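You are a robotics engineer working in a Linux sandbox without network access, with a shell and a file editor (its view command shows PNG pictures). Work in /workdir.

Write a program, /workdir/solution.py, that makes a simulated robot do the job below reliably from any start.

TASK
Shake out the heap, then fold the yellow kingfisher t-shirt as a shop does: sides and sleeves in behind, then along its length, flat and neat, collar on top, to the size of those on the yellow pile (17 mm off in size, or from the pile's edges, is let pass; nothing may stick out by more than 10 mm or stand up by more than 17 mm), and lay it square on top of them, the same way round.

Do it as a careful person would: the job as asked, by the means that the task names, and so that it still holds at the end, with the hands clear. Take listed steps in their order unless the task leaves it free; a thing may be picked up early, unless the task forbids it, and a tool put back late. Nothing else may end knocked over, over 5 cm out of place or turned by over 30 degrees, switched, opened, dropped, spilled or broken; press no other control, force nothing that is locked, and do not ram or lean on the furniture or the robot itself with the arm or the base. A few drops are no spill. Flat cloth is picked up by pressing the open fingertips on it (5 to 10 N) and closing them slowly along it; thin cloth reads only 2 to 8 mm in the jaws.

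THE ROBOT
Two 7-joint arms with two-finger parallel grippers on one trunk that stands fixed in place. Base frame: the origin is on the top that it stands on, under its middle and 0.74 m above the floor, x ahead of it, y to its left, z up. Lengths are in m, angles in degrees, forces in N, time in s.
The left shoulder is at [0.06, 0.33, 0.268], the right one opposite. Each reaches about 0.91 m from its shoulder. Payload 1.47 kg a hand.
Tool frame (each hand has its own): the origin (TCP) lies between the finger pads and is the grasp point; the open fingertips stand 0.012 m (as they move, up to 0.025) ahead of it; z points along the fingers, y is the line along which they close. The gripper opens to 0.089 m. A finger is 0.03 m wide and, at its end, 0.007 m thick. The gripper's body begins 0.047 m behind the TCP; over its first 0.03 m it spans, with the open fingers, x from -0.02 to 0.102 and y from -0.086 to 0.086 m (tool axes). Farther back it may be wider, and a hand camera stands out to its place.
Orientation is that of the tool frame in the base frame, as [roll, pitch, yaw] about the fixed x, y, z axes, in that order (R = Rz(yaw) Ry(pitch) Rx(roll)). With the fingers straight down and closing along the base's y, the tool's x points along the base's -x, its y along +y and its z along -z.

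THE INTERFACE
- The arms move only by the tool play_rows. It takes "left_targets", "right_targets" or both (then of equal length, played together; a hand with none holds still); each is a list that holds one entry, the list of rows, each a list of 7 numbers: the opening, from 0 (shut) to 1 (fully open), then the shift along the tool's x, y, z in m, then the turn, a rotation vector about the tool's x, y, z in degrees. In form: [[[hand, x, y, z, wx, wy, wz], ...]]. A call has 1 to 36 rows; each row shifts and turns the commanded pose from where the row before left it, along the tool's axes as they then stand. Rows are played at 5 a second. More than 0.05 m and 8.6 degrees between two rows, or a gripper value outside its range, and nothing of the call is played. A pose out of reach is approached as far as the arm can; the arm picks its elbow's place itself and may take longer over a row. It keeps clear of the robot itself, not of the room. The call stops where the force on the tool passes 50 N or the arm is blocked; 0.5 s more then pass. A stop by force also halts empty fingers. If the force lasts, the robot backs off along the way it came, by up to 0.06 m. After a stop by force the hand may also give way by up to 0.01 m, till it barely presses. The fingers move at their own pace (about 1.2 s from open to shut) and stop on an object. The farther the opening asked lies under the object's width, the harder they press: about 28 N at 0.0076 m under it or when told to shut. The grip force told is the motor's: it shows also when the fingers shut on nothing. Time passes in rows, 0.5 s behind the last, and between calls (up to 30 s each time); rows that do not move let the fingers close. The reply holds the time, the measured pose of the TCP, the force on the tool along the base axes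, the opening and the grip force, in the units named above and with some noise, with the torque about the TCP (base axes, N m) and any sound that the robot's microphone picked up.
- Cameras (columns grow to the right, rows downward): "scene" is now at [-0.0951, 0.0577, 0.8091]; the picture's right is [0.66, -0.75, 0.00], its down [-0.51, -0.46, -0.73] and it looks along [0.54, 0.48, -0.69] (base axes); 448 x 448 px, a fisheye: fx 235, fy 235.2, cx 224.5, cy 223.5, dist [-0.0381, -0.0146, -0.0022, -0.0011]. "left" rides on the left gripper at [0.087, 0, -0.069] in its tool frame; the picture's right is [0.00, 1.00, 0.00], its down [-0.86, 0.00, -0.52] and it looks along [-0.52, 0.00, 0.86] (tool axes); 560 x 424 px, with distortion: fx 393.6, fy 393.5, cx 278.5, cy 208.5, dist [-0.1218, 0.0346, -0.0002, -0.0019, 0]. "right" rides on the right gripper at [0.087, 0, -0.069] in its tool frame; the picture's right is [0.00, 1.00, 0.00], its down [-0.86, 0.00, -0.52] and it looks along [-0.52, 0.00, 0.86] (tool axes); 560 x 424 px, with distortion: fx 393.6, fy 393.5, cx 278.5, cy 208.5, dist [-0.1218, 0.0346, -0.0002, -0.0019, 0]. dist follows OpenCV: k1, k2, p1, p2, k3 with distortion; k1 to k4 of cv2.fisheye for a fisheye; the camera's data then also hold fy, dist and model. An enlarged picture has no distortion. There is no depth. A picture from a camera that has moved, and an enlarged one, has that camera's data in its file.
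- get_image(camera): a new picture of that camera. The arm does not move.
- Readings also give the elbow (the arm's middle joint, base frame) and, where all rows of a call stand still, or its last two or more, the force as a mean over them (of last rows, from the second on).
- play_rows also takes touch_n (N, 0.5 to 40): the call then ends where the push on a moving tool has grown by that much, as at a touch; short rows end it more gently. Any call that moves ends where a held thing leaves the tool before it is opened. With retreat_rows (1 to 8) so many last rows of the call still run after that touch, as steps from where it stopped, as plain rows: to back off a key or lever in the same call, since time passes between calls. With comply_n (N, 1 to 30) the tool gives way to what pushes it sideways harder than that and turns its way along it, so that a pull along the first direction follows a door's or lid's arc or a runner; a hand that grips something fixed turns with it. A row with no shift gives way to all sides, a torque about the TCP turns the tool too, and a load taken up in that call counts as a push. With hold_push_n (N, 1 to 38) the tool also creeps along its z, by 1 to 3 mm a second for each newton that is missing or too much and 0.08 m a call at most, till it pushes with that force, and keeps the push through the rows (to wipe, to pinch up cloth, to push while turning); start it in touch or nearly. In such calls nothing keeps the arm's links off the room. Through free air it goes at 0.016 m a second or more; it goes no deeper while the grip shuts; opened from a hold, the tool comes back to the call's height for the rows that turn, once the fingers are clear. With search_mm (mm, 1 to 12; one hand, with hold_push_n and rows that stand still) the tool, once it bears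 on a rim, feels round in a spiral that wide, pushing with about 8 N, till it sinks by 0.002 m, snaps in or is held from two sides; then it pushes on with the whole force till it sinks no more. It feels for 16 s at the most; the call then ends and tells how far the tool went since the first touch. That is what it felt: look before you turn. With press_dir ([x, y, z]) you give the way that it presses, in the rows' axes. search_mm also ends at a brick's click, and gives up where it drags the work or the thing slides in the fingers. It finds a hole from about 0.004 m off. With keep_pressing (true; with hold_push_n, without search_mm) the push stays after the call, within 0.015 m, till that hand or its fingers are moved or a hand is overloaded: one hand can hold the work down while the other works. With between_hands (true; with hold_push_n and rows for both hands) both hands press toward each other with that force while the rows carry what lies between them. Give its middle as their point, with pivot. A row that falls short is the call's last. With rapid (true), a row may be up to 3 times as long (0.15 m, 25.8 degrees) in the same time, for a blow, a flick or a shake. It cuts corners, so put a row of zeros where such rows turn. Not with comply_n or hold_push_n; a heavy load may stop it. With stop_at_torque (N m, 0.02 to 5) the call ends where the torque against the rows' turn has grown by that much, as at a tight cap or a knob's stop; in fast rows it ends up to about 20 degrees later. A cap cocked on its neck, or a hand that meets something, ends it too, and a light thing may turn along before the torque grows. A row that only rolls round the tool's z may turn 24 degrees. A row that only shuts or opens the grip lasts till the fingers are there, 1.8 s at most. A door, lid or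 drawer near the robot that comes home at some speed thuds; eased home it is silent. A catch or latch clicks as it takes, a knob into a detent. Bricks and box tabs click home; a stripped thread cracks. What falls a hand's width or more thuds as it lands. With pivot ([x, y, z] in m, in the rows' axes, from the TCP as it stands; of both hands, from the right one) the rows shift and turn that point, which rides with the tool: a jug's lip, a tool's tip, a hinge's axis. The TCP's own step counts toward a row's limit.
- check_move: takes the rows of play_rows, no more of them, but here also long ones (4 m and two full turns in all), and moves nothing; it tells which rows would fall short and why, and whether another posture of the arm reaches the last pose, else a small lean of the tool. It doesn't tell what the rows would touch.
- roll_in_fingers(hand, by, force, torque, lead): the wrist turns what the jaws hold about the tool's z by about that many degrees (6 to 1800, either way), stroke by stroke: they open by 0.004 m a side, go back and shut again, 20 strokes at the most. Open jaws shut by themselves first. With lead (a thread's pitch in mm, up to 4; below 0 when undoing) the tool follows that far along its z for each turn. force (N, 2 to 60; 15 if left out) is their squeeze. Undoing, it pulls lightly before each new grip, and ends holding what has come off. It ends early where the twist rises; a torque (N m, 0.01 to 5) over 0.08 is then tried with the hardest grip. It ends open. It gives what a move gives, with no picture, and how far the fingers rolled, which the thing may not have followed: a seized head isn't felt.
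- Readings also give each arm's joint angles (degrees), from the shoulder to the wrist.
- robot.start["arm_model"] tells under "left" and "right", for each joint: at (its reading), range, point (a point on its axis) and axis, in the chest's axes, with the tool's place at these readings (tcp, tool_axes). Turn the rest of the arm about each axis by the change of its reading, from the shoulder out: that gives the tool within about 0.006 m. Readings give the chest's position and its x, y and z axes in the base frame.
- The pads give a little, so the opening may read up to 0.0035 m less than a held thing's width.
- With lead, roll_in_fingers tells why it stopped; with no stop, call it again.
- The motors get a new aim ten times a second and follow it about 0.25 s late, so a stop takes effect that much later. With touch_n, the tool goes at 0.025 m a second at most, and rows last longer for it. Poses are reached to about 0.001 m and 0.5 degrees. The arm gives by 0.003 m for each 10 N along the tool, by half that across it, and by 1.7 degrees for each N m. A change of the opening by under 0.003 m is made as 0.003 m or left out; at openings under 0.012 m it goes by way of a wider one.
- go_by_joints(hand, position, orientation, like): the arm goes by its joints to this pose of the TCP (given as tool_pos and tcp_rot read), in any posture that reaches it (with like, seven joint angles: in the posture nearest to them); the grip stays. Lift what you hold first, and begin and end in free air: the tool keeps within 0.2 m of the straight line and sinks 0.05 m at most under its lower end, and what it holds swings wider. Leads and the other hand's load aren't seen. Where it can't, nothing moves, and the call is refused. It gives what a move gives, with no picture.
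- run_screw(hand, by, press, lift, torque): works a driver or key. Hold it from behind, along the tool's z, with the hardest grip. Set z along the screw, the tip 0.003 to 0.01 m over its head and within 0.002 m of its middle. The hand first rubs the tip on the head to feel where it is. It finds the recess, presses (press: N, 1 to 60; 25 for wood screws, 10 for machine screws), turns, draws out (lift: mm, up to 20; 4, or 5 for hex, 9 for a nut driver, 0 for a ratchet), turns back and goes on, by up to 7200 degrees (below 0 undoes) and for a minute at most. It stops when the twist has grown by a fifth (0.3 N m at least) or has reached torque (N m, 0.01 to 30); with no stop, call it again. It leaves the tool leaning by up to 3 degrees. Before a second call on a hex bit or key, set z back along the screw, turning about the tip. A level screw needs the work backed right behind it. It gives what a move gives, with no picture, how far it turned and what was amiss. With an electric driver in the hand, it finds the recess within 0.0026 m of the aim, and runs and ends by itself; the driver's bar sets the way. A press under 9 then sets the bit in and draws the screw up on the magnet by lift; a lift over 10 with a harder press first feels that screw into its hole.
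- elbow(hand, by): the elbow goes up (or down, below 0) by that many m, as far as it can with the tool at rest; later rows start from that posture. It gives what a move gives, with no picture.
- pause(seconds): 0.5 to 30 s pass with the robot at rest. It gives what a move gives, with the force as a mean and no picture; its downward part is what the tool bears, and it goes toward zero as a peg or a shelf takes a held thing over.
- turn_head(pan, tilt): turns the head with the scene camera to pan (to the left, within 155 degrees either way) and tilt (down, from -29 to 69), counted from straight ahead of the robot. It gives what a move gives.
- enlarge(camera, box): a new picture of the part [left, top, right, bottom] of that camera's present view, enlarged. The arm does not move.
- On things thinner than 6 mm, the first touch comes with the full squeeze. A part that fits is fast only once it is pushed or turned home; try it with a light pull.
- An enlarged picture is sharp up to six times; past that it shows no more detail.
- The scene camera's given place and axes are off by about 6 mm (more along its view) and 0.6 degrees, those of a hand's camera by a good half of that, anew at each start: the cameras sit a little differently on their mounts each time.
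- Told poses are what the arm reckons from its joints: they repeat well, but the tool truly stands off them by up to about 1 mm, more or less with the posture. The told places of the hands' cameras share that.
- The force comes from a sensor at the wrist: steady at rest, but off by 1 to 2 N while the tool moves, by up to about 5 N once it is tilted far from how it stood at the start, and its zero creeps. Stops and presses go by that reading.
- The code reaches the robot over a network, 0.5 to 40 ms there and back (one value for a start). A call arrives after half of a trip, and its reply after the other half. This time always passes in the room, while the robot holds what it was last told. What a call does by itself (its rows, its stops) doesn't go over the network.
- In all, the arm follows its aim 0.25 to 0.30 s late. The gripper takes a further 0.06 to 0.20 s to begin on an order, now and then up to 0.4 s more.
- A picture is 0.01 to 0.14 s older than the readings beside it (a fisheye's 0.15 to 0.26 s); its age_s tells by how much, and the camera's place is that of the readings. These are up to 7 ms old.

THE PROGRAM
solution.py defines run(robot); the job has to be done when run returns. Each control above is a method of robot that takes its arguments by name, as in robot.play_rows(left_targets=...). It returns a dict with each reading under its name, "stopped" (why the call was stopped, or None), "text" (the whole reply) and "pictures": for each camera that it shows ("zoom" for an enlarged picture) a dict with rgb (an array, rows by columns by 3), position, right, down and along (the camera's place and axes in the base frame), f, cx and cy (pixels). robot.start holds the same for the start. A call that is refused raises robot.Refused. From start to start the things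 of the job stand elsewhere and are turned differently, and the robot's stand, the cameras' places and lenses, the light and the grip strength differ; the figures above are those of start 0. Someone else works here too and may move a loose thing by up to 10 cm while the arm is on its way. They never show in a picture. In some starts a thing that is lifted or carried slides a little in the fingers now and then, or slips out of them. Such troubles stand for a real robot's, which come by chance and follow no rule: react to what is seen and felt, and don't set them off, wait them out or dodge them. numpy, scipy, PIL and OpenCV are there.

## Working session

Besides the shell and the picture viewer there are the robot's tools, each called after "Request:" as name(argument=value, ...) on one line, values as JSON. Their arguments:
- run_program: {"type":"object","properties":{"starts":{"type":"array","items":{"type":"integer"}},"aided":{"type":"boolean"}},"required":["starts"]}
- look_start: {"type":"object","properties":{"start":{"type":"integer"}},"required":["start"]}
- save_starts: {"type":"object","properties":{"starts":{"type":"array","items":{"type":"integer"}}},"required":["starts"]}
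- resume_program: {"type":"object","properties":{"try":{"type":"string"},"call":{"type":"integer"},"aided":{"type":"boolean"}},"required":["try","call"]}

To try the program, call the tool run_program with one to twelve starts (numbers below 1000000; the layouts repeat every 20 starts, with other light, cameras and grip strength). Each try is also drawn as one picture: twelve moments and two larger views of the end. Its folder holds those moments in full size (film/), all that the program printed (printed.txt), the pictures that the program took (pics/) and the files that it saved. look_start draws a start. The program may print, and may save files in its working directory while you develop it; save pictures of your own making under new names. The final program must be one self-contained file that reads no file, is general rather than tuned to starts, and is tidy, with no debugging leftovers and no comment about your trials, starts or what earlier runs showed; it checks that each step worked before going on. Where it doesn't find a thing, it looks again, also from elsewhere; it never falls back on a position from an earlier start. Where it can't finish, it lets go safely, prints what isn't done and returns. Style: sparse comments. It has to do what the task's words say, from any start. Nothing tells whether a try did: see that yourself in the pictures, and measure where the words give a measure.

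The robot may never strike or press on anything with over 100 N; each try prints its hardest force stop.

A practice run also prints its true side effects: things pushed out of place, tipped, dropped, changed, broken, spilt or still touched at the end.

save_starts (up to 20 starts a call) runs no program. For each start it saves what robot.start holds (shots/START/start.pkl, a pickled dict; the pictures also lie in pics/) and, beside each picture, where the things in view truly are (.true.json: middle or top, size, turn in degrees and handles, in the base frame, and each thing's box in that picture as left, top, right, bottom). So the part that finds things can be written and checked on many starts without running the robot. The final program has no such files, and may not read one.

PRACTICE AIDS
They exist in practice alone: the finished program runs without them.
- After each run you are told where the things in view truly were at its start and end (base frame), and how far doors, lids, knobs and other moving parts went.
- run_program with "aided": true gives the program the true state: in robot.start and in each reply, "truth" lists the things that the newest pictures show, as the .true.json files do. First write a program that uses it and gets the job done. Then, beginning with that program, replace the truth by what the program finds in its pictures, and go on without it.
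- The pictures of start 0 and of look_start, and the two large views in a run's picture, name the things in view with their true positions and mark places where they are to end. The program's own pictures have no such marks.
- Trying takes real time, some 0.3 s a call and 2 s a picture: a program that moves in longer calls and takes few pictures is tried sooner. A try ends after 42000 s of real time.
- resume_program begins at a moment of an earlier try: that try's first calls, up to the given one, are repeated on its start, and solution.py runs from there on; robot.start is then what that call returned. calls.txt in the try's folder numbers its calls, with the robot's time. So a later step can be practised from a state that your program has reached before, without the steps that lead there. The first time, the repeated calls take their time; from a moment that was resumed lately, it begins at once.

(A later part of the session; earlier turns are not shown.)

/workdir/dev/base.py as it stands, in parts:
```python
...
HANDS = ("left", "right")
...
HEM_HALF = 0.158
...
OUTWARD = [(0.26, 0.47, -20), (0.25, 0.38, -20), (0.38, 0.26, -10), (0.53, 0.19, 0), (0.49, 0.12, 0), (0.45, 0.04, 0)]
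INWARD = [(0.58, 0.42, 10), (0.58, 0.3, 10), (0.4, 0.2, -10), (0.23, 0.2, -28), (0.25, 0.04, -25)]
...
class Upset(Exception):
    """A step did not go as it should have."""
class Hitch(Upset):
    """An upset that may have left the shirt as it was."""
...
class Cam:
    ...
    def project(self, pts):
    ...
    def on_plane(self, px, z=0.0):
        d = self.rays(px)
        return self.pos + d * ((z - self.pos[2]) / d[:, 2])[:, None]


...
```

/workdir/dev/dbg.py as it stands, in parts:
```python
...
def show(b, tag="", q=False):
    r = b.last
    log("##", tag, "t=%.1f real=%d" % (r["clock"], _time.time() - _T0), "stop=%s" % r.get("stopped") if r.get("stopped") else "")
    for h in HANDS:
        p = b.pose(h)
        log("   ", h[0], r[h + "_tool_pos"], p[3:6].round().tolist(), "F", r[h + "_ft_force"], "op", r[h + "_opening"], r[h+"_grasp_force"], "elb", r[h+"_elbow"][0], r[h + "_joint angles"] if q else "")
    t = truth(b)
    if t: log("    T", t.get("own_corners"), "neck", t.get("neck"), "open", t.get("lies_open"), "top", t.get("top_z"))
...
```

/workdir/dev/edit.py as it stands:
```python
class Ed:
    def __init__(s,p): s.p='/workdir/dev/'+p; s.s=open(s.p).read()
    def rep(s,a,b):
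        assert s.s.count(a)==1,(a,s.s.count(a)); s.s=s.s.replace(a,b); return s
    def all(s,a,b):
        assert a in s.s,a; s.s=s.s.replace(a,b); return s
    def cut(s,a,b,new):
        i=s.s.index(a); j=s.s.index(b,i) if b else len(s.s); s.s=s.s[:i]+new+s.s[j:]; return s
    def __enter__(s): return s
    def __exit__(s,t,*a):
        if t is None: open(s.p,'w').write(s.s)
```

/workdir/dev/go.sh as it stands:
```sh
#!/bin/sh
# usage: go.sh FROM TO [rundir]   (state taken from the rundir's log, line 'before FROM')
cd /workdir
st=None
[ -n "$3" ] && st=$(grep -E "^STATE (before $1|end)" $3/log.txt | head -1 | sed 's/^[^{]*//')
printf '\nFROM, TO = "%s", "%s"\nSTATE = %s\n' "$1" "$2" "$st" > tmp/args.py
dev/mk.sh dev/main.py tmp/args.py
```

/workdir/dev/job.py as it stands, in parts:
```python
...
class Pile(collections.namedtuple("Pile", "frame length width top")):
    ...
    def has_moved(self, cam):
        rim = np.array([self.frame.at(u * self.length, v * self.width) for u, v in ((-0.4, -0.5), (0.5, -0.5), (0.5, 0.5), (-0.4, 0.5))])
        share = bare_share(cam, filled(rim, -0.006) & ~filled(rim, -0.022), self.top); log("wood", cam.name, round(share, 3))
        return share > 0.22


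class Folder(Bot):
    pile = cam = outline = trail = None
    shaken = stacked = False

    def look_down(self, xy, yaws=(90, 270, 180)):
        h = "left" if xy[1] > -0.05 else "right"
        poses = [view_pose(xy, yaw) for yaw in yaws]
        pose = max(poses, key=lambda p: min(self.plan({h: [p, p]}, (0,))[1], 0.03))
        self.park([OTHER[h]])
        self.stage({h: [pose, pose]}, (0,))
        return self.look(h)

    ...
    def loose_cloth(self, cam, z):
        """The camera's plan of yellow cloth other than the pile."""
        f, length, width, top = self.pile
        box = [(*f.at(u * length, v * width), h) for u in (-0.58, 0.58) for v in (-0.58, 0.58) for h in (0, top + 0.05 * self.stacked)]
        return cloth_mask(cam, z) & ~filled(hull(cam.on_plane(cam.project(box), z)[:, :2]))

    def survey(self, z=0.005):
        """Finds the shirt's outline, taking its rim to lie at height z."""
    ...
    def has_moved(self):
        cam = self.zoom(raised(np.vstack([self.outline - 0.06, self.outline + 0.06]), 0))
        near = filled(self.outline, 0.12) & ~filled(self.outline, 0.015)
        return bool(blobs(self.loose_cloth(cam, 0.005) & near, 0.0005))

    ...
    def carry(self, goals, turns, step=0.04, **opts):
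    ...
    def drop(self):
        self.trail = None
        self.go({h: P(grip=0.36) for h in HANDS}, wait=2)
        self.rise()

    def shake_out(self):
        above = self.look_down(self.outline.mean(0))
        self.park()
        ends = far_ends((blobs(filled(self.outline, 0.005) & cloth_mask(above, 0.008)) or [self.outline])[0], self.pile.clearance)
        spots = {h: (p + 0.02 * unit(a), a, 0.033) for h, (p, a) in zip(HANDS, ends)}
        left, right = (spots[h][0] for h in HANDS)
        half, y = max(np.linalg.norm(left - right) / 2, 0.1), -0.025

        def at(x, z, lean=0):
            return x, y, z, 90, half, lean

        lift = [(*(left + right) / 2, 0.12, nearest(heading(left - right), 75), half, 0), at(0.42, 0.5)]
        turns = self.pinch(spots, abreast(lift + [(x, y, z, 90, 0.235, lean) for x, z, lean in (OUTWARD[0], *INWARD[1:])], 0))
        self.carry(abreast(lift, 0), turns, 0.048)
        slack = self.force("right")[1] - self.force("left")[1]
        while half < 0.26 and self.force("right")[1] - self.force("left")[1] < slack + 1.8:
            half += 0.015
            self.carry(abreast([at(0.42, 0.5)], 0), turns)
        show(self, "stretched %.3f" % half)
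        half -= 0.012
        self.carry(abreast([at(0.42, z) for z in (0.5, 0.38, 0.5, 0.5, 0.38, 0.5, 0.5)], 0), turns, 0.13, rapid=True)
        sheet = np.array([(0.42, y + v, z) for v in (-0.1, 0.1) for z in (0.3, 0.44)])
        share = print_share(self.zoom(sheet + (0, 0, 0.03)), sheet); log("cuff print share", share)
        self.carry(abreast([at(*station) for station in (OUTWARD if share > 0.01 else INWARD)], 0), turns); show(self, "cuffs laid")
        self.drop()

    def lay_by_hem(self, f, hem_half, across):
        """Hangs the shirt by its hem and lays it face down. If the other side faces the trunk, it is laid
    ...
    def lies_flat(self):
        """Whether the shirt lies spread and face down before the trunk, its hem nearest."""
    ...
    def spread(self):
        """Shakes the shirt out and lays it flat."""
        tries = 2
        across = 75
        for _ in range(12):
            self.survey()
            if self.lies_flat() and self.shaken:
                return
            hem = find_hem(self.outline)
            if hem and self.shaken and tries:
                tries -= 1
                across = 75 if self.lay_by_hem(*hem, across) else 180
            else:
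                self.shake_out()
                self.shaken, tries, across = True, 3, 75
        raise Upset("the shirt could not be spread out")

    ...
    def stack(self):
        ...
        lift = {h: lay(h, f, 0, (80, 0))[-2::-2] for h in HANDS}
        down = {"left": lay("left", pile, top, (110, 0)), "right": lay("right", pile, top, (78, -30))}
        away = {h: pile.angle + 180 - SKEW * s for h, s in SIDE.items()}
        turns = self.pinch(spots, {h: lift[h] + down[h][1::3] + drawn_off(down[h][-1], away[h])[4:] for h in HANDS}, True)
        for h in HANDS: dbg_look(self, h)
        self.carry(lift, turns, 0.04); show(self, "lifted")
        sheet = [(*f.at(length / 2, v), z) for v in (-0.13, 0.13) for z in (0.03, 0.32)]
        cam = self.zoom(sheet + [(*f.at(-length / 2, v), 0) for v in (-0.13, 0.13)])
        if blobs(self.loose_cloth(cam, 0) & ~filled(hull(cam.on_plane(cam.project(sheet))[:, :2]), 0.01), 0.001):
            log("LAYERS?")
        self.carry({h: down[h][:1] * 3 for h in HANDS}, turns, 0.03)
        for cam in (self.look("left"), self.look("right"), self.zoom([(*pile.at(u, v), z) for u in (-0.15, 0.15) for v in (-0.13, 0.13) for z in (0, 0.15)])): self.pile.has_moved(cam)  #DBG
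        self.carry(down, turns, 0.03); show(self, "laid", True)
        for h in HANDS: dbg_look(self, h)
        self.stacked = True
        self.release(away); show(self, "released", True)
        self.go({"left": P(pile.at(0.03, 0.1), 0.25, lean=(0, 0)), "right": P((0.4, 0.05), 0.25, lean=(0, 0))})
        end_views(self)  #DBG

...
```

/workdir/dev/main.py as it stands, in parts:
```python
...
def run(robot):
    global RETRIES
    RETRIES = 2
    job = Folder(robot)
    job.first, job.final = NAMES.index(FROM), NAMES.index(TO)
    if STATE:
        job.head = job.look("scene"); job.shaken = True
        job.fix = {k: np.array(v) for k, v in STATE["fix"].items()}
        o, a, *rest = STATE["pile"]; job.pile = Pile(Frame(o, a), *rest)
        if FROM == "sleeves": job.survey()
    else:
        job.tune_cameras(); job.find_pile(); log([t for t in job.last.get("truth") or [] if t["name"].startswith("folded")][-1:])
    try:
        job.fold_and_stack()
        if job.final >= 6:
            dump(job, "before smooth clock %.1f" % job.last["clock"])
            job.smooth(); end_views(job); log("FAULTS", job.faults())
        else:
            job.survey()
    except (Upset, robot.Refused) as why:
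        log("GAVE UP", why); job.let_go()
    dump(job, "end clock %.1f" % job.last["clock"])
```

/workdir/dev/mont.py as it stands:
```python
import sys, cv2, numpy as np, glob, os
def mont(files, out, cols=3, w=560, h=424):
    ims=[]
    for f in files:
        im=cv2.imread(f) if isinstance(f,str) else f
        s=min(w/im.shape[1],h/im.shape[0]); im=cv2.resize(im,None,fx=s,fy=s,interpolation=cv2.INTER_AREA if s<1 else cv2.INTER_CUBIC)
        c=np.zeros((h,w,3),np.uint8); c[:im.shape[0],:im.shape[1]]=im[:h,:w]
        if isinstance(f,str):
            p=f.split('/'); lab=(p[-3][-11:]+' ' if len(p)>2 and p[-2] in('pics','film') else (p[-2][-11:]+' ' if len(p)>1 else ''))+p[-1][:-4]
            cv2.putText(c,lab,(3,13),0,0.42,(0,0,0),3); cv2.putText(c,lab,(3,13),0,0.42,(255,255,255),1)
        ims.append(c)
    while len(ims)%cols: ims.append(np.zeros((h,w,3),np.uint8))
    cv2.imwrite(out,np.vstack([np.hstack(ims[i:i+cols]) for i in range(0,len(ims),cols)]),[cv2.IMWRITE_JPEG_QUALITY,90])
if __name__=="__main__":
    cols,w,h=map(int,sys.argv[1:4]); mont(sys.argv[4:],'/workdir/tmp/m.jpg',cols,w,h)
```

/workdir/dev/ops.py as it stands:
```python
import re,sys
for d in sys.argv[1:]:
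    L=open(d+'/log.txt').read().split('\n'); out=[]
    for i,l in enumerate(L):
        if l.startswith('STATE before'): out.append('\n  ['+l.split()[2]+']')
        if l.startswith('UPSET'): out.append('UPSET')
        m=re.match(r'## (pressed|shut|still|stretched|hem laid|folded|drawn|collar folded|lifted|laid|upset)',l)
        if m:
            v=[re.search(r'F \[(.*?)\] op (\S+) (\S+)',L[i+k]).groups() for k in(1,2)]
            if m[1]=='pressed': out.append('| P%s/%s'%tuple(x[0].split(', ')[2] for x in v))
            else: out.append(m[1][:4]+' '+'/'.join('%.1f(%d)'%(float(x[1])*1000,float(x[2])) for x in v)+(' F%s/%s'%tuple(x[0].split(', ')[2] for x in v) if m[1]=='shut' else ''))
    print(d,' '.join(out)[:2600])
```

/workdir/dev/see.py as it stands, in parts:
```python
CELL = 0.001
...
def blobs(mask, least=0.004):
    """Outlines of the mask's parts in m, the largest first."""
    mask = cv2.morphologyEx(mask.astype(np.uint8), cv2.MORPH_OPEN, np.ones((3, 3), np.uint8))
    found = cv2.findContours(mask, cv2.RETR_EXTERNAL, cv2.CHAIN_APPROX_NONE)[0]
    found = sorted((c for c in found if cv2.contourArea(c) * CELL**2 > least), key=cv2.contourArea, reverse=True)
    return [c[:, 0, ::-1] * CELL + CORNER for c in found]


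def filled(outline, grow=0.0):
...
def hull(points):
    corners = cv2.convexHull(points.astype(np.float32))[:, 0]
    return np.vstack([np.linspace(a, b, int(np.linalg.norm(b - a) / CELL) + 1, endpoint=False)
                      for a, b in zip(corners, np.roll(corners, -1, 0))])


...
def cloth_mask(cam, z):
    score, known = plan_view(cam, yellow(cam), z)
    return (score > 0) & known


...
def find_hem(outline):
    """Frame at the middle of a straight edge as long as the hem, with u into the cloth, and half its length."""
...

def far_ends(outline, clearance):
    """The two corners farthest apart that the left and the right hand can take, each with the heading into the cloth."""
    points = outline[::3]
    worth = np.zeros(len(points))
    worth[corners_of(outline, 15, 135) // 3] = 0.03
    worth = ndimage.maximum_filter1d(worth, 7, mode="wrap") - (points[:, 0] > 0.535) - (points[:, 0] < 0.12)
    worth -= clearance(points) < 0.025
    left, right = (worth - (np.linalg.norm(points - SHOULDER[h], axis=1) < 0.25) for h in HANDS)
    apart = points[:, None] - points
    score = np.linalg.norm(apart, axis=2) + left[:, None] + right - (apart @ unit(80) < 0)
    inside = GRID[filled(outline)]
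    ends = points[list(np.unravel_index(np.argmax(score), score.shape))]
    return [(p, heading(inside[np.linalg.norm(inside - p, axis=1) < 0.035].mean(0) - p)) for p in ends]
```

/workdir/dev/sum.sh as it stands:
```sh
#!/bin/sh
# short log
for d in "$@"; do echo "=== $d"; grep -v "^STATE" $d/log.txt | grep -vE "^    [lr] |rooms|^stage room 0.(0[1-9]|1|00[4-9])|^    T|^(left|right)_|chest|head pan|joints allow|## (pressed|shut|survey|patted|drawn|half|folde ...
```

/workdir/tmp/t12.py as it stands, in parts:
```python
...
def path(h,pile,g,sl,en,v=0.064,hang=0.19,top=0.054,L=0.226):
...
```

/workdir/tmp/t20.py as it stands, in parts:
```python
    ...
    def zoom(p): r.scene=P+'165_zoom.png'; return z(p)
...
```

View /workdir/tmp/m.jpg

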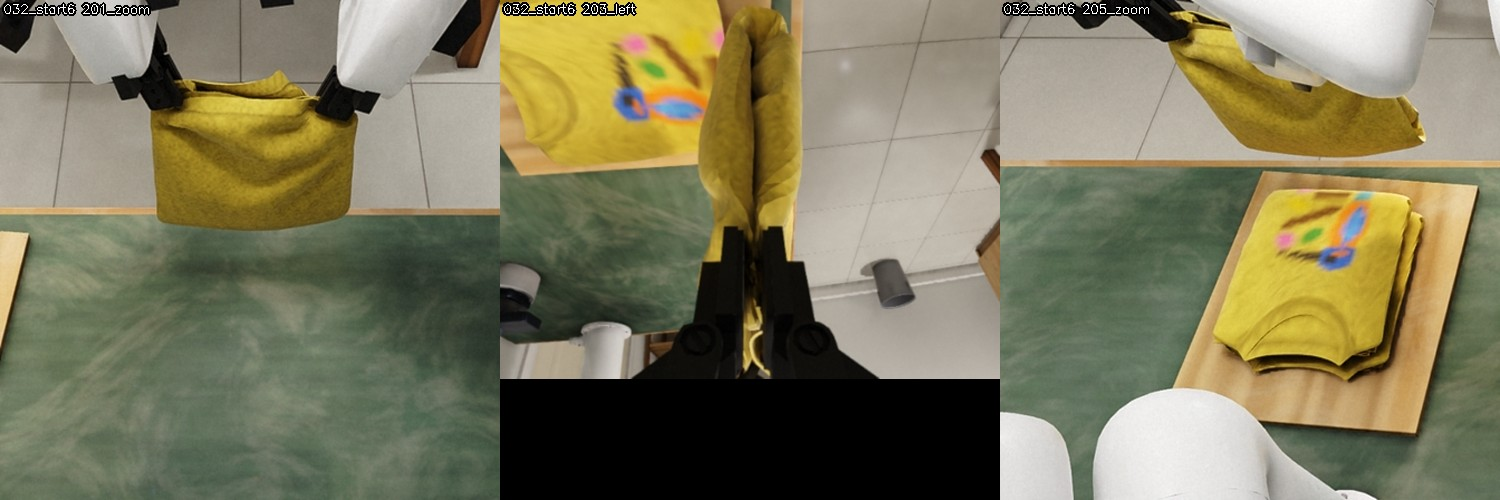

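```bash
cd /workdir && python3 - <<'E'
import sys; sys.path.insert(0,'dev')
from edit import Ed
with Ed('see.py') as e:
    e.rep('''def far_ends(outline, clearance):
    """The two corners farthest apart that the left and the right hand can take, each with the heading into the cloth."""''',
'''def far_ends(outline, clearance, span):
    """Two corners for the left and the right hand, as near to span apart as can be, each with the heading into the cloth."""''')
    e.rep("score = np.linalg.norm(apart, axis=2) + left","score = -np.abs(np.linalg.norm(apart, axis=2) - span) + left")
with Ed('job.py') as e:
    e.rep("    shaken = stacked = False\n","    shakes = 0\n    stacked = False\n")
    e.rep('''        ends = far_ends((blobs(filled(self.outline, 0.005) & cloth_mask(above, 0.008)) or [self.outline])[0], self.pile.clearance)
''','''        outline = (blobs(filled(self.outline, 0.005) & cloth_mask(above, 0.008)) or [self.outline])[0]
        ends = far_ends(outline, self.pile.clearance, 2 * HEM_HALF if self.shakes % 3 == 2 else 1.0)
        thick = self.shakes > 0 and filled(outline).sum() * CELL**2 < 0.055
''')
    e.rep("for x, z, lean in (OUTWARD[0], *INWARD[1:])], 0))","for x, z, lean in (OUTWARD[0], *INWARD[1:])], 0), thick)")
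    e.rep('''show(self, "cuffs laid")
        self.drop()
''','''show(self, "cuffs laid")
        self.drop()
        self.shakes += 1
''')
    e.cut("        tries = 2\n","        raise Upset(\"the shirt could not be spread out\")",'''        tries, across = 4, 75
        for _ in range(12):
            self.survey()
            if self.shakes and self.lies_flat():
                return
            hem = self.shakes and tries and find_hem(self.outline)
            if hem:
                tries -= 1
                across = 75 if self.lay_by_hem(*hem, across) else 180
            else:
                self.shake_out()
                tries, across = 4, 75
''')
    e.cut("        if blobs(self.loose_cloth(cam, 0) & ~filled","        self.carry(down, turns, 0.03); show",
'''        if blobs(self.loose_cloth(cam, 0) & ~filled(hull(cam.on_plane(cam.project(sheet))[:, :2]), 0.01), 0.008):
            raise Hitch("the fingers did not catch all layers")
        self.carry({h: down[h][:1] * 3 for h in HANDS}, turns, 0.03)
        if self.pile.has_moved(self.zoom([(*pile.at(u, v), z) for u in (-0.15, 0.15) for v in (-0.13, 0.13) for z in (0, 0.15)])):
            raise Hitch("the pile was moved")
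''')
with Ed('main.py') as e:
    e.rep("job.shaken = True","job.shakes = 1")
E
grep -h "^wood" runs/032_start6/log.txt | tr '\n' ' '; dev/go.sh spread views; timeout 500 python3 tmp/t20.py 2>&1 | grep -v rooms | cut -c1-170 | tail -50
```

```text
wood scene 0.029 wood scene 0.029 wood scene 0.031 wood scene 0.03 wood scene 0.031 wood scene 0.028 wood scene 0.028 wood scene 0.029 wood left 0.013 wood right 0.086 wood scene 0.023    cuff [ 0.3369 -0.2359] hem [ 0.0232 -0.141 ]
stage room 0.020 {'left': ([0.0, 23.0, 75.0, 121.0, -27.0, 56.0, 94.0], np.float64(0.0)), 'right': ([15.0, -9.0, 0.0, 141.0, -0.0, 48.0, 43.0], np.float64(0.0))}
left
side 1 [0.0992 0.0199] 1.9 0.2568 0.4408 line [0.1272 0.0806] [0.4669 0.0948]
clearance 0.024103136923216993
past base 0.0
   cuff [0.334  0.2132] hem [0.024  0.1099]
stage room 0.014 {'left': ([15.0, -13.0, 0.0, 145.0, 0.0, 49.0, 47.0], np.float64(0.0)), 'right': ([0.0, 23.0, 75.0, 121.0, -27.0, 56.0, 88.0], np.float64(0.0))}
up
strip [ 0.1003 -0.0166] 2.8 0.1906 0.4428 [(0.02, np.float64(0.0943), np.float64(-0.0898)), (0.1, np.float64(0.095), np.float64(-0.0945)), (0.2, np.float64(0.0956), np.fl
lines {'left': np.float64(0.0398), 'right': np.float64(0.0387)}
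stage room 0.014 {'left': ([-22.0, 20.0, 50.0, 113.0, -19.0, 55.0, 130.0], np.float64(0.0)), 'right': ([-20.0, 24.0, 50.0, 109.0, -22.0, 57.0, 127.0], np.float64(0.0))}
hem now [0.25325808 0.0197944 ] -2.3854195933941638 -0.007025858743442141
before crease [0.25014243 0.01995984] -2.657311379502737 0.44715908799312787
stage room -0.175 {'right': ([29.0, 71.0, 0.0, 18.0, 0.0, 91.0, 32.0], np.float64(0.0))}
UPSET the shirt lies out of the arms' reach
===== -0.015 -6
wood scene 0.0
hem
hem misfit 0.05
shy 0.03503351908492491
stage room -0.000 {'left': ([28.0, -41.0, 25.0, 162.0, 19.0, 57.0, 39.0], np.float64(-180.0)), 'right': ([49.0, 36.0, 0.0, 79.0, 0.0, 65.0, 47.0], np.float64(0.0))}
print share 1
hem misfit 0.14
flat? [ 0.1005 -0.0245] -4.1 0.3156 [0.4404 0.4372]
sleeves False
stage room 0.055 {'left': ([35.0, 6.0, 0.0, 124.0, 0.0, 50.0, -35.0], np.float64(0.0))}
stage room 0.032 {'left': ([35.0, 6.0, 0.0, 124.0, 0.0, 50.0, -35.0], np.float64(0.0)), 'right': ([25.0, -5.0, 0.0, 137.0, -0.0, 48.0, 143.0], np.float64(180.0))}
stage room 0.039 {'left': ([28.0, 10.0, 0.0, 118.0, -0.0, 52.0, 141.0], np.float64(0.0)), 'right': ([17.0, -0.0, 0.0, 131.0, -0.0, 49.0, -41.0], np.float64(180.0))}
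sleeves {'left': np.float64(0.08382829947705842), 'right': np.float64(0.08067478585680526)}
stage room 0.038 {'left': ([29.0, 4.0, 0.0, 127.0, 0.0, 50.0, 50.0], np.float64(0.0)), 'right': ([18.0, -7.0, 0.0, 139.0, -0.0, 48.0, 47.0], np.float64(0.0))}
right
side -1 [ 0.1005 -0.0245] -4.1 0.3156 0.4404 line [ 0.1238 -0.1196] [ 0.4629 -0.1439]
clearance 0.5170131943750021
past base 20.0
   cuff [ 0.3369 -0.2359] hem [ 0.0232 -0.141 ]
stage room 0.029 {'left': ([0.0, 23.0, 75.0, 121.0, -27.0, 56.0, 106.0], np.float64(0.0)), 'right': ([34.0, -18.0, -25.0, 147.0, -10.0, 49.0, 51.0], np.float64(0.0))}
left
side 1 [0.1024 0.0048] -4.1 0.2568 0.4408 line [0.1366 0.0622] [0.4759 0.0409]
clearance 0.039013194375002135
past base 0.0
   cuff [0.334  0.2132] hem [0.024  0.1099]
stage room 0.014 {'left': ([21.0, -6.0, 0.0, 137.0, 0.0, 49.0, 47.0], np.float64(0.0)), 'right': ([0.0, 23.0, 75.0, 121.0, -27.0, 56.0, 94.0], np.float64(0.0))}
up
strip [ 0.0996 -0.0316] -3.2 0.1906 0.4428 [(0.02, np.float64(0.0943), np.float64(-0.0898)), (0.1, np.float64(0.095), np.float64(-0.0945)), (0.2, np.float64(0.0956), np.f
lines {'left': np.float64(0.0398), 'right': np.float64(0.0387)}
stage room 0.008 {'left': ([-13.0, 29.0, 50.0, 103.0, -25.0, 60.0, 133.0], np.float64(0.0)), 'right': ([-28.0, 16.0, 50.0, 117.0, -15.0, 53.0, 123.0], np.float64(0.0))}
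hem now [0.25325808 0.0197944 ] -2.3854195933941638 0.0004626906902744645
before crease [ 0.25245159 -0.01089839] -8.657330522056716 0.44715910324969177
stage room 0.028 {'right': ([23.0, 48.0, 0.0, 58.0, 0.0, 73.0, 32.0], np.float64(0.0))}
```

Request:
run_program(starts=[10,3,4,12], aided=true)

```text
start 10: the program ran to its end; ended at 573 s after 335 calls; force stops 1, the hardest at 96 N; side effects: ts board was pushed out of place; picture: runs/033_start10/film.png
truly, at the start (base frame, m): yellow kingfisher t-shirt middle [0.299, 0.087, 0.032], its own corners (two of the hem, then the upper outer ends) [[0.295, 0.166, 0.001], [0.304, 0.094, 0.001], [0.201, 0.038, 0.001], [0.376, 0.142, 0.001]], the middle of its top edge [0.277, 0.003, 0.005], 20% lying open; folded yellow t-shirt middle [0.334, 0.391, 0.043], turned 84.0 degrees; folded yellow t-shirt middle [0.324, 0.394, 0.022], turned 82.0 degrees; shirt ware board middle [0.328, 0.387, 0.006], turned 83.0 degrees
truly, at the end (base frame, m): yellow kingfisher t-shirt middle [0.334, -0.002, 0.005], its own corners (two of the hem, then the upper outer ends) [[0.108, -0.03, 0.019], [0.121, 0.147, 0.008], [0.472, 0.18, 0.019], [0.448, 0.004, 0.007]], the middle of its top edge [0.531, -0.045, 0.002], 76% lying open; folded yellow t-shirt middle [0.386, 0.321, 0.043], turned 83.0 degrees; folded yellow t-shirt middle [0.378, 0.321, 0.022], turned 80.0 degrees; shirt ware board middle [0.385, 0.31, 0.006], turned 79.0 degrees

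start 3: the program ran to its end; ended at 501 s after 307 calls; force stops 4, the hardest at 92 N; side effects: none; picture: runs/033_start3/film.png
truly, at the start (base frame, m): yellow kingfisher t-shirt middle [0.281, 0.093, 0.032], its own corners (two of the hem, then the upper outer ends) [[0.285, 0.014, 0.001], [0.276, 0.086, 0.001], [0.379, 0.142, 0.001], [0.204, 0.038, 0.001]], the middle of its top edge [0.303, 0.177, 0.005], 21% lying open; folded yellow t-shirt middle [0.34, 0.417, 0.043], turned 104.0 degrees; folded yellow t-shirt middle [0.33, 0.405, 0.022], turned 102.0 degrees; shirt ware board middle [0.336, 0.411, 0.006], turned 103.0 degrees
truly, at the end (base frame, m): yellow kingfisher t-shirt middle [0.326, 0.106, 0.009], its own corners (two of the hem, then the upper outer ends) [[0.214, -0.004, 0.014], [0.084, 0.103, 0.002], [0.37, 0.247, 0.001], [0.498, 0.072, 0.02]], the middle of its top edge [0.441, 0.204, 0.013], 63% lying open; folded yellow t-shirt middle [0.33, 0.405, 0.022], turned 102.0 degrees; shirt ware board middle [0.336, 0.411, 0.006], turned 103.0 degrees; folded yellow t-shirt middle [0.34, 0.417, 0.043], turned 104.0 degrees

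start 4: the program ran to its end; ended at 956 s after 543 calls; force stops 1, the hardest at 132 N; side effects: none; picture: runs/033_start4/film.png
truly, at the start (base frame, m): yellow kingfisher t-shirt middle [0.299, 0.087, 0.032], its own corners (two of the hem, then the upper outer ends) [[0.295, 0.166, 0.001], [0.304, 0.094, 0.001], [0.201, 0.038, 0.001], [0.376, 0.142, 0.001]], the middle of its top edge [0.277, 0.003, 0.005], 20% lying open; folded yellow t-shirt middle [0.34, 0.399, 0.043], turned 84.0 degrees; folded yellow t-shirt middle [0.33, 0.401, 0.022], turned 82.0 degrees; shirt ware board middle [0.334, 0.395, 0.006], turned 83.0 degrees
truly, at the end (base frame, m): yellow kingfisher t-shirt middle [0.343, 0.399, 0.064], its own corners (two of the hem, then the upper outer ends) [[0.246, 0.388, 0.063], [0.231, 0.457, 0.064], [0.384, 0.405, 0.059], [0.354, 0.431, 0.071]], the middle of its top edge [0.227, 0.417, 0.059], 29% lying open; folded yellow t-shirt middle [0.328, 0.403, 0.043], turned 83.0 degrees; folded yellow t-shirt middle [0.318, 0.406, 0.022], turned 81.0 degrees; shirt ware board middle [0.322, 0.399, 0.006], turned 82.0 degrees

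start 12: the program ran to its end; ended at 88 s after 60 calls; force stops 0; side effects: none; picture: runs/033_start12/film.png
truly, at the start (base frame, m): yellow kingfisher t-shirt middle [0.299, 0.087, 0.032], its own corners (two of the hem, then the upper outer ends) [[0.295, 0.166, 0.001], [0.304, 0.094, 0.001], [0.201, 0.038, 0.001], [0.376, 0.142, 0.001]], the middle of its top edge [0.277, 0.003, 0.005], 20% lying open; folded yellow t-shirt middle [0.358, 0.388, 0.043], turned 88.0 degrees; folded yellow t-shirt middle [0.348, 0.387, 0.022], turned 85.0 degrees; shirt ware board middle [0.353, 0.384, 0.006], turned 87.0 degrees
truly, at the end (base frame, m): yellow kingfisher t-shirt middle [0.299, 0.087, 0.032], its own corners (two of the hem, then the upper outer ends) [[0.295, 0.166, 0.001], [0.304, 0.094, 0.001], [0.201, 0.038, 0.001], [0.376, 0.142, 0.001]], the middle of its top edge [0.277, 0.003, 0.005], 20% lying open; folded yellow t-shirt middle [0.358, 0.388, 0.043], turned 88.0 degrees; folded yellow t-shirt middle [0.348, 0.387, 0.022], turned 85.0 degrees; shirt ware board middle [0.353, 0.384, 0.006], turned 87.0 degrees
```

```bash
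cd /workdir && dev/sum.sh runs/033_start12 runs/033_start10 runs/033_start3 | cut -c1-210 | grep -v "^stops so\|^## upset"
```

```text
=== runs/033_start12
pile [0.3573 0.3871] -1.9 [0.2211 0.1799 0.047 ]
UPSET in spread the shirt was moved
UPSET in spread the shirt was moved
UPSET in spread the shirt was moved
GAVE UP the shirt was moved
=== runs/033_start10
pile [0.3332 0.3915] -6.1 [0.2196 0.1794 0.05  ]
## stretched 0.255 t=65.7 
cuff print share 0.025728177193535318
## cuffs laid t=73.4 
hem misfit 0.15
flat? [ 0.3878 -0.196 ] 76.9 0.2769 [0.43   0.3939]
hem misfit 0.15
shy 0.031247854240359807
print share 0.0
## hem laid t=103.6 
hem misfit 0.12
shy 0.031247854240359807
stage room -0.000 
print share 0.010755314061275782
## hem laid t=133.3 
hem misfit 0.12
flat? [ 0.1003 -0.0067] -3.9 0.3245 [0.445  0.4461]
sleeves {'left': (0.0909869308617122), 'right': (0.08121033237010883)}
side -1 [ 0.1001 -0.007 ] -3.9 0.3254 0.4462 line [ 0.1238 -0.1005] [ 0.463  -0.1236]
past base 10.467172418655403
   cuff [ 0.3373 -0.2447] hem [ 0.0223 -0.1449]
side 1 [0.1033 0.0255] -3.6 0.2581 0.4453 line [0.1369 0.0816] [0.4762 0.06  ]
clearance 0.01542431567755189
past base 0.0
   cuff [0.3347 0.217 ] hem [0.0209 0.1101]
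MISS ['left']
STOPPED clock: 223.1
stopped in row 5 (left hand): the held thing left the tool; the commanded pose is now the measured one
MISS ['left']
UPSET in left the fingers did not catch the cloth
wood scene 0.655
pile [0.3855 0.313 ] -6.4 [0.2187 0.1819 0.051 ]
stage room -0.001 
## stretched 0.202 t=267.4 
cuff print share 0.0075632718488248705
## cuffs laid t=276.0 
## stretched 0.215 t=309.4 
cuff print share 0.0
## cuffs laid t=317.2 
## stretched 0.160 t=349.4 
cuff print share 0.0
## cuffs laid t=357.1 
## stretched 0.186 t=390.9 
cuff print share 0.0
## cuffs laid t=398.7 
hem misfit 0.12
shy 0.04
print share 0.012646141657101647
STOPPED clock: 427.8
stopped in row 16 (left hand): the held thing left the tool; the commanded pose is now the measured one
UPSET in spread a move was stopped (stopped in row 16 (left hand): the held thing left the tool; the commanded pose is now the measured one)
## stretched 0.220 t=471.7 
cuff print share 0.0
## cuffs laid t=479.5 
hem misfit 0.12
shy 0.04
print share 0.012564881309104206
## hem laid t=508.4 
hem misfit 0.13
flat? [ 0.0964 -0.0055] -5.9 0.3224 [0.4488 0.4478]
sleeves {'left': (0.07716614494670998), 'right': (0.08300346118627164)}
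STOPPED clock: 526.4
stopped in row 22 (left hand): the force on the tool passed its limit at 96 N (the readings are from after the stop); the commanded pose is now the measured one
side -1 [ 0.0964 -0.0054] -6.0 0.3226 0.4488 line [ 0.1165 -0.101 ] [ 0.4546 -0.1366]
past base 11.161067091020206
   cuff [ 0.3471 -0.2446] hem [ 0.0236 -0.1446]
side 1 [0.1001 0.0266] -5.6 0.2567 0.4494 line [0.136  0.0848] [0.4738 0.0461]
clearance -0.03492729445117452
UPSET in left the sleeve lies too near the pile
GAVE UP the sleeve lies too near the pile
=== runs/033_start3
pile [0.3395 0.4166] 14.2 [0.2216 0.1811 0.046 ]
## stretched 0.240 t=62.2 
cuff print share 0.022313032575634446
## cuffs laid t=69.9 
hem misfit 0.13
flat? [0.391  0.1235] -69.2 0.2831 [0.3527 0.3937]
hem misfit 0.13
shy 0.0
print share 0.013297872340425532
## hem laid t=94.7 
hem misfit 0.06
flat? [ 0.108  -0.0107] -0.5 0.328 [0.4395 0.4395]
sleeves {'left': (0.04170859712023392), 'right': (0.062323575825030036)}
sleeves {'left': (0.039772615042391046), 'right': (0.0841552494301821)}
sleeves {'left': (0.054544743698783454), 'right': (0.06658406238177203)}
STOPPED clock: 147.1
stopped in row 22 (left hand): the force on the tool passed its limit at 72 N (the readings are from after the stop); the commanded pose is now the measured one
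side -1 [ 0.1202 -0.0069] 13.5 0.3287 0.4402 line [ 0.171  -0.0898] [ 0.5016 -0.0103]
past base 0.0
   cuff [ 0.3278 -0.2313] hem [ 0.0217 -0.1468]
## still closing t=165.2 
## still closing t=166.3 
side 1 [0.1117 0.0263] 13.3 0.2592 0.4403 line [0.1273 0.0908] [0.4591 0.1651]
clearance -0.004025341511588364
UPSET in left the sleeve lies too near the pile
## stretched 0.222 t=212.8 
cuff print share 0.0
## cuffs laid t=220.4 
## still closing t=244.2 
## stretched 0.179 t=252.9 
cuff print share 0.0
## cuffs laid t=260.5 
## still closing t=286.3 
## stretched 0.185 t=293.2 
cuff print share 0.0
## cuffs laid t=300.7 
MISS ['left']
## stretched 0.191 t=337.9 
cuff print share 0.0
## cuffs laid t=345.8 
## stretched 0.164 t=377.0 
cuff print share 0.0
## cuffs laid t=384.8 
hem misfit 0.1
shy 0.0
print share 0.005840634125990822
## hem laid t=412.1 
hem misfit 0.14
flat? [ 0.1051 -0.0054] 0.2 0.3134 [0.4431 0.4347]
sleeves {'left': (0.036572705356898855), 'right': (0.04725008464005148)}
sleeves {'left': (0.07911705717628462), 'right': (0.04993471723690601)}
side -1 [0.1211 0.0797] -5.8 0.3261 0.3969 line [ 0.1416 -0.0154] [ 0.4799 -0.0496]
past base 0.0
   cuff [ 0.1409 -0.2116] hem [ 0.0352 -0.0547]
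stage room -0.008 
## still closing t=466.7 
## still closing t=467.8 
STOPPED clock: 470.0
stopped in row 3 (left hand): the force on the tool passed its limit at 66 N (the readings are from after the stop); the commanded pose is now the measured one
UPSET in right a move was stopped (stopped in row 3 (left hand): the force on the tool passed its limit at 66 N (the readings are from after the stop); the commanded pose is now the measured one)
side -1 [0.123  0.0924] -9.0 0.3192 0.3946 line [ 0.1381 -0.0037] [ 0.4739 -0.0571]
past base 0.0
   cuff [ 0.1488 -0.2097] hem [ 0.0324 -0.054 ]
stage room -0.004 
STOPPED clock: 497.3
stopped in row 8 (left hand): the force on the tool passed its limit at 92 N (the readings are from after the stop) (hand on the other arm); the commanded pose is now the measured one
UPSET in right a move was stopped (stopped in row 8 (left hand): the force on the tool passed its limit at 92 N (the readings are from after the stop) (hand on the other arm); the commanded pose is now the meas
GAVE UP a move was stopped (stopped in row 8 (left hand): the force on the tool passed its limit at 92 N (the readings are from after the stop) (hand on the other arm); the commanded pose is now the measured on
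STOPPED clock: 498.2
stopped in row 2 (left hand): the force on the tool passed its limit at 63 N (the readings are from after the stop) (hand on the other arm); the commanded pose is now the measured one
```

```bash
cd /workdir && dev/sum.sh runs/033_start4 | cut -c1-210 | grep -v "^stops so\|^## upset"; python3 dev/ops.py runs/033_start* | cut -c1-330
```

```text
=== runs/033_start4
pile [0.3394 0.3982] -5.6 [0.2205 0.1802 0.047 ]
## stretched 0.255 t=63.0 
cuff print share 0.026600264350453172
## cuffs laid t=71.4 
hem misfit 0.17
flat? [ 0.3685 -0.1581] 66.8 0.2914 [0.3869 0.3123]
hem misfit 0.17
shy 0.023618792470276234
## still closing t=90.0 
## still closing t=91.1 
print share 0.0
## hem laid t=102.8 
hem misfit 0.08
shy 0.023618792470276234
stage room -0.002 
print share 0.011691220283958989
## hem laid t=133.7 
hem misfit 0.17
flat? [ 0.0974 -0.0081] -0.0 0.3104 [0.4486 0.4416]
sleeves {'left': (0.03004855215091104), 'right': (0.080509169687489)}
sleeves {'left': (0.03588394519626145), 'right': (0.0839211238808743)}
MISS ['left', 'right']
MISS ['left']
UPSET in sleeves the cloth slipped out of the fingers
hem misfit 0.13
shy 0.023618792470276234
stage room -0.008 
print share 0.011144329896907217
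## hem laid t=214.9 
hem misfit 0.12
flat? [ 0.1079 -0.0048] -5.1 0.3158 [0.4456 0.4425]
sleeves {'left': (0.040609204989666525), 'right': (0.05309141323450642)}
sleeves {'left': (0.04099692331441343), 'right': (0.06496177948521692)}
sleeves {'left': (0.05732731068848462), 'right': (0.0762078375364314)}
STOPPED clock: 279.2
stopped in row 22 (left hand): the force on the tool passed its limit at 132 N (the readings are from after the stop); the commanded pose is now the measured one
side -1 [ 0.1178 -0.0048] 7.8 0.3146 0.4346 line [ 0.16  -0.092] [ 0.4968 -0.0458]
past base 0.0
   cuff [ 0.32   -0.2368] hem [ 0.022  -0.1403]
side 1 [0.1147 0.0253] 6.6 0.258 0.4391 line [0.1376 0.0883] [0.4754 0.1272]
clearance -0.005498755679836438
UPSET in left the sleeve lies too near the pile
## still closing t=341.6 
## stretched 0.254 t=348.9 
cuff print share 0.0
## cuffs laid t=356.6 
shy 0.023618792470276234
## still closing t=374.9 
## still closing t=376.0 
print share 0.0
## hem laid t=387.6 
## stretched 0.217 t=422.2 
cuff print share 0.025184101208459216
## cuffs laid t=430.6 
## still closing t=455.0 
## still closing t=456.2 
## stretched 0.215 t=463.2 
cuff print share 0.0
## cuffs laid t=471.0 
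## stretched 0.232 t=508.1 
cuff print share 0.023484705438066467
## cuffs laid t=515.8 
## stretched 0.168 t=547.9 
cuff print share 0.0
## cuffs laid t=555.6 
## stretched 0.251 t=590.1 
cuff print share 0.03346865558912387
## cuffs laid t=597.8 
hem misfit 0.25
flat? [0.2993 0.0014] -4.4 0.3405 [0.2346 0.2409]
hem misfit 0.25
shy 0.023618792470276234
## still closing t=615.3 
## still closing t=616.4 
print share 0.0
## hem laid t=628.2 
hem misfit 0.1
shy 0.023618792470276234
stage room -0.001 
print share 0.012266535166122172
## hem laid t=658.3 
hem misfit 0.18
flat? [ 0.1017 -0.0046] -5.3 0.3128 [0.447  0.4439]
sleeves {'left': (0.08398953695764044), 'right': (0.03197275840074443)}
sleeves {'left': (0.08508501679812402), 'right': (0.07873239377830751)}
side -1 [ 0.1017 -0.0045] -5.5 0.3137 0.4469 line [ 0.1228 -0.0991] [ 0.4612 -0.1316]
past base 3.7838650162608474
   cuff [ 0.3298 -0.241 ] hem [ 0.0249 -0.14  ]
## still closing t=708.9 
## still closing t=710.0 
side 1 [0.1043 0.0274] -5.9 0.251 0.4491 line [0.1406 0.0858] [0.4788 0.0514]
clearance 0.03872295606294581
past base 0.0
   cuff [0.3315 0.2129] hem [0.0219 0.1054]
strip [ 0.1021 -0.0034] -6.0 0.1913 0.4491 [(0.02, (0.0927), (-0.091)), (0.1, (0.0973), (-0.0948)), (0.2, (0.095), (-0.0963)), (0.3, (0.0952), (-0.0954)), (0.35, (0.0965), (-0.0948)), (0.4, (0.0965), (-0.0906))
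lines {'left': (0.0393), 'right': (0.0392)}
pile [0.3278 0.4021] -6.1 [0.2194 0.18   0.049 ]
package [ 0.3415 -0.0185] -6.3 0.197 0.2247
stage room -0.002 
## still closing t=848.8 
## still closing t=850.0 
REPORT pile [0.328, 0.403, 0.043] 83.0 corners [[102.0, 98.0], [-106.0, 89.0], [-90.0, -82.0], [102.0, -97.0]] neck [-104.    4.] own [[-79.0, -23.0], [-103.0, 41.0], [55.0, 9.0], [24.0, 30.0]] top 0.093 centre
REPORT pile [0.328, 0.403, 0.043] 83.0 corners [[104.0, 98.0], [-106.0, 90.0], [-95.0, -82.0], [105.0, -100.0]] neck [-102.    2.] own [[-80.0, -25.0], [-103.0, 42.0], [55.0, 9.0], [22.0, 31.0]] top 0.084 centr
over [0.0015 0.0122 0.0005 0.0141] 0.028922289128064105
FAULTS []
runs/033_start10 
  [spread] | P2.3/3.3 shut 2.3(9)/2.3(8) F7.6/9.0 stre 2.3(9)/2.3(7) | P3.6/2.5 shut 2.3(12)/2.0(19) F10.5/15.8 hem  2.0(10)/2.0(19) | P2.4/2.5 shut 2.3(10)/2.0(10) F23.1/6.6 hem  2.0(10)/2.0(10) 
  [sleeves] 
  [right] | P5.5/6.2 shut 2.9(12)/2.3(19) F6.7/8.9 fold 2.9(12)/2.3(17) 
  [left] | P31.8/3.3 shut 0.0(22)/2.3(20) F9.5/7.2 | P27.7/7.1 shut 0.0(22)/2.3(20) F26.7/7.4 | P23.0/7.4 shut 0.0(22)/2.3(20) F10.4/1.7 UPSET upse 0.0(21)/2.3(20) 
  [spread] | P5.0/3.6 shut 2.9(11)/2.9(9) F7.0/8.1 stre 2.3(11)/2.9(9) | P4.8/6.1 shut 4.0(10)/2.0(11) F7.9/5.9 stre 4.0(11)/2.0(10) | P14.3/2.1 shut 5.6(18)/2.3(9) F8.1/8.8 stre 4.9(27)/2.9(10) | P2.5/6.6 shut 3.6(10)/2.0(9) F4.7/5.0 stre 3.6(9)/2.0(9) | P31.4/2.2 shut 1.6(9)/2.9(10) F32.3/6.8 UPSET upse 0.0(0)/2.3(10) 
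  [spread] | P2.8/5.5 shut 2.9(8)/3.2(11) F2.9/5.9 stre 2.9(8)/2.9(11) | P2.0/3.7 shut 2.3(9)/2.3(10) F8.3/8.3 hem  2.3(9)/2.0(10) 
  [sleeves] 
  [right] | P4.4/2.1 shut 2.3(28)/2.3(7) F5.0/8.8 fold 2.3(27)/2.0(6) 
  [left] UPSET upse 30.8(0)/13.7(0)
runs/033_start12 
  [spread] UPSET upse 32.8(0)/33.1(0) 
  [spread] UPSET upse 32.8(0)/33.1(0) 
  [spread] UPSET upse 32.8(0)/33.1(0)
runs/033_start3 
  [spread] | P2.7/2.9 shut 2.0(19)/2.0(26) F8.0/9.6 stre 2.0(19)/2.4(25) | P2.6/3.1 shut 2.4(23)/2.0(26) F9.2/9.7 hem  2.4(22)/2.0(26) 
  [sleeves] | P3.7/3.1 shut 1.7(25)/2.4(14) F7.3/6.0 
  [right] | P4.0/4.9 stil 2.0(25)/5.4(4) stil 2.0(26)/5.4(3) shut 2.0(25)/5.4(3) F8.1/4.5 fold 2.0(26)/2.7(25) 
  [left] UPSET upse 29.9(0)/13.6(0) 
  [spread] | P2.7/6.4 shut 2.0(20)/4.1(21) F6.4/15.3 stre 2.0(20)/3.7(21) | P3.7/6.6 stil 3.1(25)/2.7(2) shut 3.1(26)/2.7(3) F7.9/3.8 stre 2.7(26)/2.0(25) | P3.9/3.9 stil 3.7(10)/6.8(2) shut 3.7(10)/3.1(25) F4.9/2.6 stre 3.1(9)/3.1(25) | P4.9/8.0 shut 0.0(20)/2.4(19) F4.9/7.4 | P1.7/7.3 shut 3.1(5)/2.4(18) F8.3/7.5 stre 2.7(5)/2
  [sleeves] 
  [right] | P8.6/4.4 stil 1.7(25)/3.7(3) stil 1.7(25)/3.7(3) shut 1.7(25)/3.7(3) F9.8/4.9 UPSET upse 1.7(25)/2.4(26) 
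  [right] | P5.6/2.8 shut 2.0(25)/2.4(25) F8.4/10.3 UPSET upse 1.7(25)/2.4(25)
runs/033_start4 
  [spread] | P1.9/2.1 shut 2.4(8)/2.4(7) F11.3/9.8 stre 2.4(9)/2.9(7) | P5.5/2.8 stil 5.9(2)/2.9(19) stil 5.9(2)/2.9(19) shut 5.9(2)/2.9(20) F5.2/10.3 hem  2.0(19)/2.9(19) | P4.0/1.8 shut 2.0(20)/2.0(18) F11.6/6.5 hem  2.0(19)/2.0(17) 
  [sleeves] | P11.2/2.1 shut 0.0(15)/0.0(13) F20.7/5.2 | P14.1/2.8 shut 0.0(16)/2.9(10) F16.3/6.3 | P12.2/6.3 shut 19.1(15)/2.9(9) F14.3/6.3 UPSET upse 0.0(16)/2.9(9) 
  [spread] | P3.5/4.4 shut 2.0(19)/2.4(19) F12.1/17.2 hem  2.0(19)/2.0(19) 
  [sleeves] | P3.3/3.4 shut 2.4(16)/2.4(9) F6.5/6.2 
  [right] | P3.4/2.4 shut 2.4(19)/2.4(19) F8.0/7.8 fold 2.0(19)/2.0(19) 
  [left] UPSET upse 29.7(0)/14.1(0) 
  [spread] | P3.1/3.3 stil 2.9(2)/2.9(9) shut 2.9(3)/2.9(9) F4.7/4.7 stre 2.9(3)/2.9(9) | P5.6/4.0 stil 2.4(20)/2.9(2) stil 2.4(20)/2.4(2) shut 2.4(19)/2.4(2) F9.6/1.8 hem  2.4(20)/1.5(20) | P2.9/1.7 shut 2.4(6)/2.4(19) F6.5/8.5 stre 2.4(6)/2.4(20) | P4.9/3.7 stil 5.5(2)/3.5(19) stil 5.5(1)/3.5(20) shut 5.5(2)/3.5(20) F3.6/20.5 
  [sleeves] 
  [right] | P3.9/3.0 stil 2.9(9)/4.0(3) stil 2.9(10)/4.0(3) shut 2.9(9)/4.0(3) F7.3/4.4 fold 2.9(9)/2.0(19) 
  [left] | P4.1/3.7 shut 2.0(19)/2.4(16) F8.1/7.1 fold 2.0(20)/2.4(16) 
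  [up] | P0.7/3.6 shut 3.3(4)/2.9(5) F8.2/8.3 draw 2.9(4)/2.4(5) coll 3.3(3)/2.4(6) 
  [stack] | P2.9/2.7 stil 6.8(9)/4.8(20) stil 6.8(9)/4.8(20) shut 6.4(9)/4.8(20) F7.9/12.7 lift 4.8(19)/4.4(19) laid 4.4(19)/4.4(19) 
  [smooth]
```

```bash
cd /workdir
for s in 3 4 12; do echo $s; ls runs/033_start$s/pics | grep png | sed 's/.png//' | head -75 | tr '\n' ' '; echo; done
```

```text
3
000_left 000_right 000_scene 005_scene 006_zoom 007_zoom 009_right 012_right 016_left 018_left 021_left 023_left 025_scene 026_zoom 028_left 035_zoom 037_left 038_right 053_zoom 061_scene 062_zoom 067_zoom 069_left 070_right 074_zoom 082_scene 083_zoom 088_scene 089_zoom 094_zoom 096_left 097_right 106_scene 107_zoom 115_scene 116_zoom 121_zoom 123_right 124_left 138_scene 139_zoom 140_scene 142_scene 143_zoom 145_left 151_zoom 153_left 154_right 159_zoom 166_scene 167_zoom 169_left 175_zoom 177_left 178_right 187_zoom 194_scene 195_zoom 197_left 202_zoom 205_left 206_right 213_zoom 220_scene 221_zoom 223_left 228_zoom 230_left 231_right 236_left 242_zoom 249_scene 250_zoom 252_left 257_zoom 
4
000_left 000_right 000_scene 005_scene 006_zoom 007_zoom 009_right 012_right 016_left 019_left 021_left 024_left 026_scene 027_zoom 029_left 036_zoom 038_left 039_right 056_zoom 064_scene 065_zoom 070_zoom 072_left 073_right 079_zoom 087_scene 088_zoom 093_zoom 095_left 096_right 100_zoom 107_scene 108_zoom 113_scene 114_zoom 118_zoom 121_left 122_right 126_left 127_right 132_left 135_scene 142_scene 143_zoom 144_scene 145_zoom 149_zoom 152_left 153_right 156_zoom 163_scene 164_zoom 171_scene 172_zoom 176_zoom 178_left 179_right 187_scene 188_zoom 196_scene 197_zoom 201_zoom 203_right 204_left 216_scene 217_zoom 218_scene 220_scene 221_zoom 223_left 228_zoom 230_left 231_right 240_zoom 246_scene 
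12
000_left 000_right 000_scene 005_scene 006_zoom 007_zoom 009_right 012_right 016_left 018_left 021_left 023_left 025_scene 026_zoom 028_left 035_zoom 036_scene 042_scene 043_zoom 045_left 052_zoom 053_scene 059_scene 060_zoom 062_left 069_zoom 070_scene 
```

```bash
cd /workdir && P=runs/033_start3/pics; Q=runs/033_start4/pics; python3 dev/mont.py 5 380 380 $P/053_zoom.png $P/062_zoom.png $P/074_zoom.png $P/083_zoom.png $P/089_zoom.png $P/107_zoom.png $P/116_zoom.png $Q/065_zoom.png $Q/088_zoom.png $Q/100_zoom.png $Q/108_zoom.png $Q/114_zoom.png $Q/164_zoom.png $Q/172_zoom.png $Q/188_zoom.png
```

```text
(no output)
```

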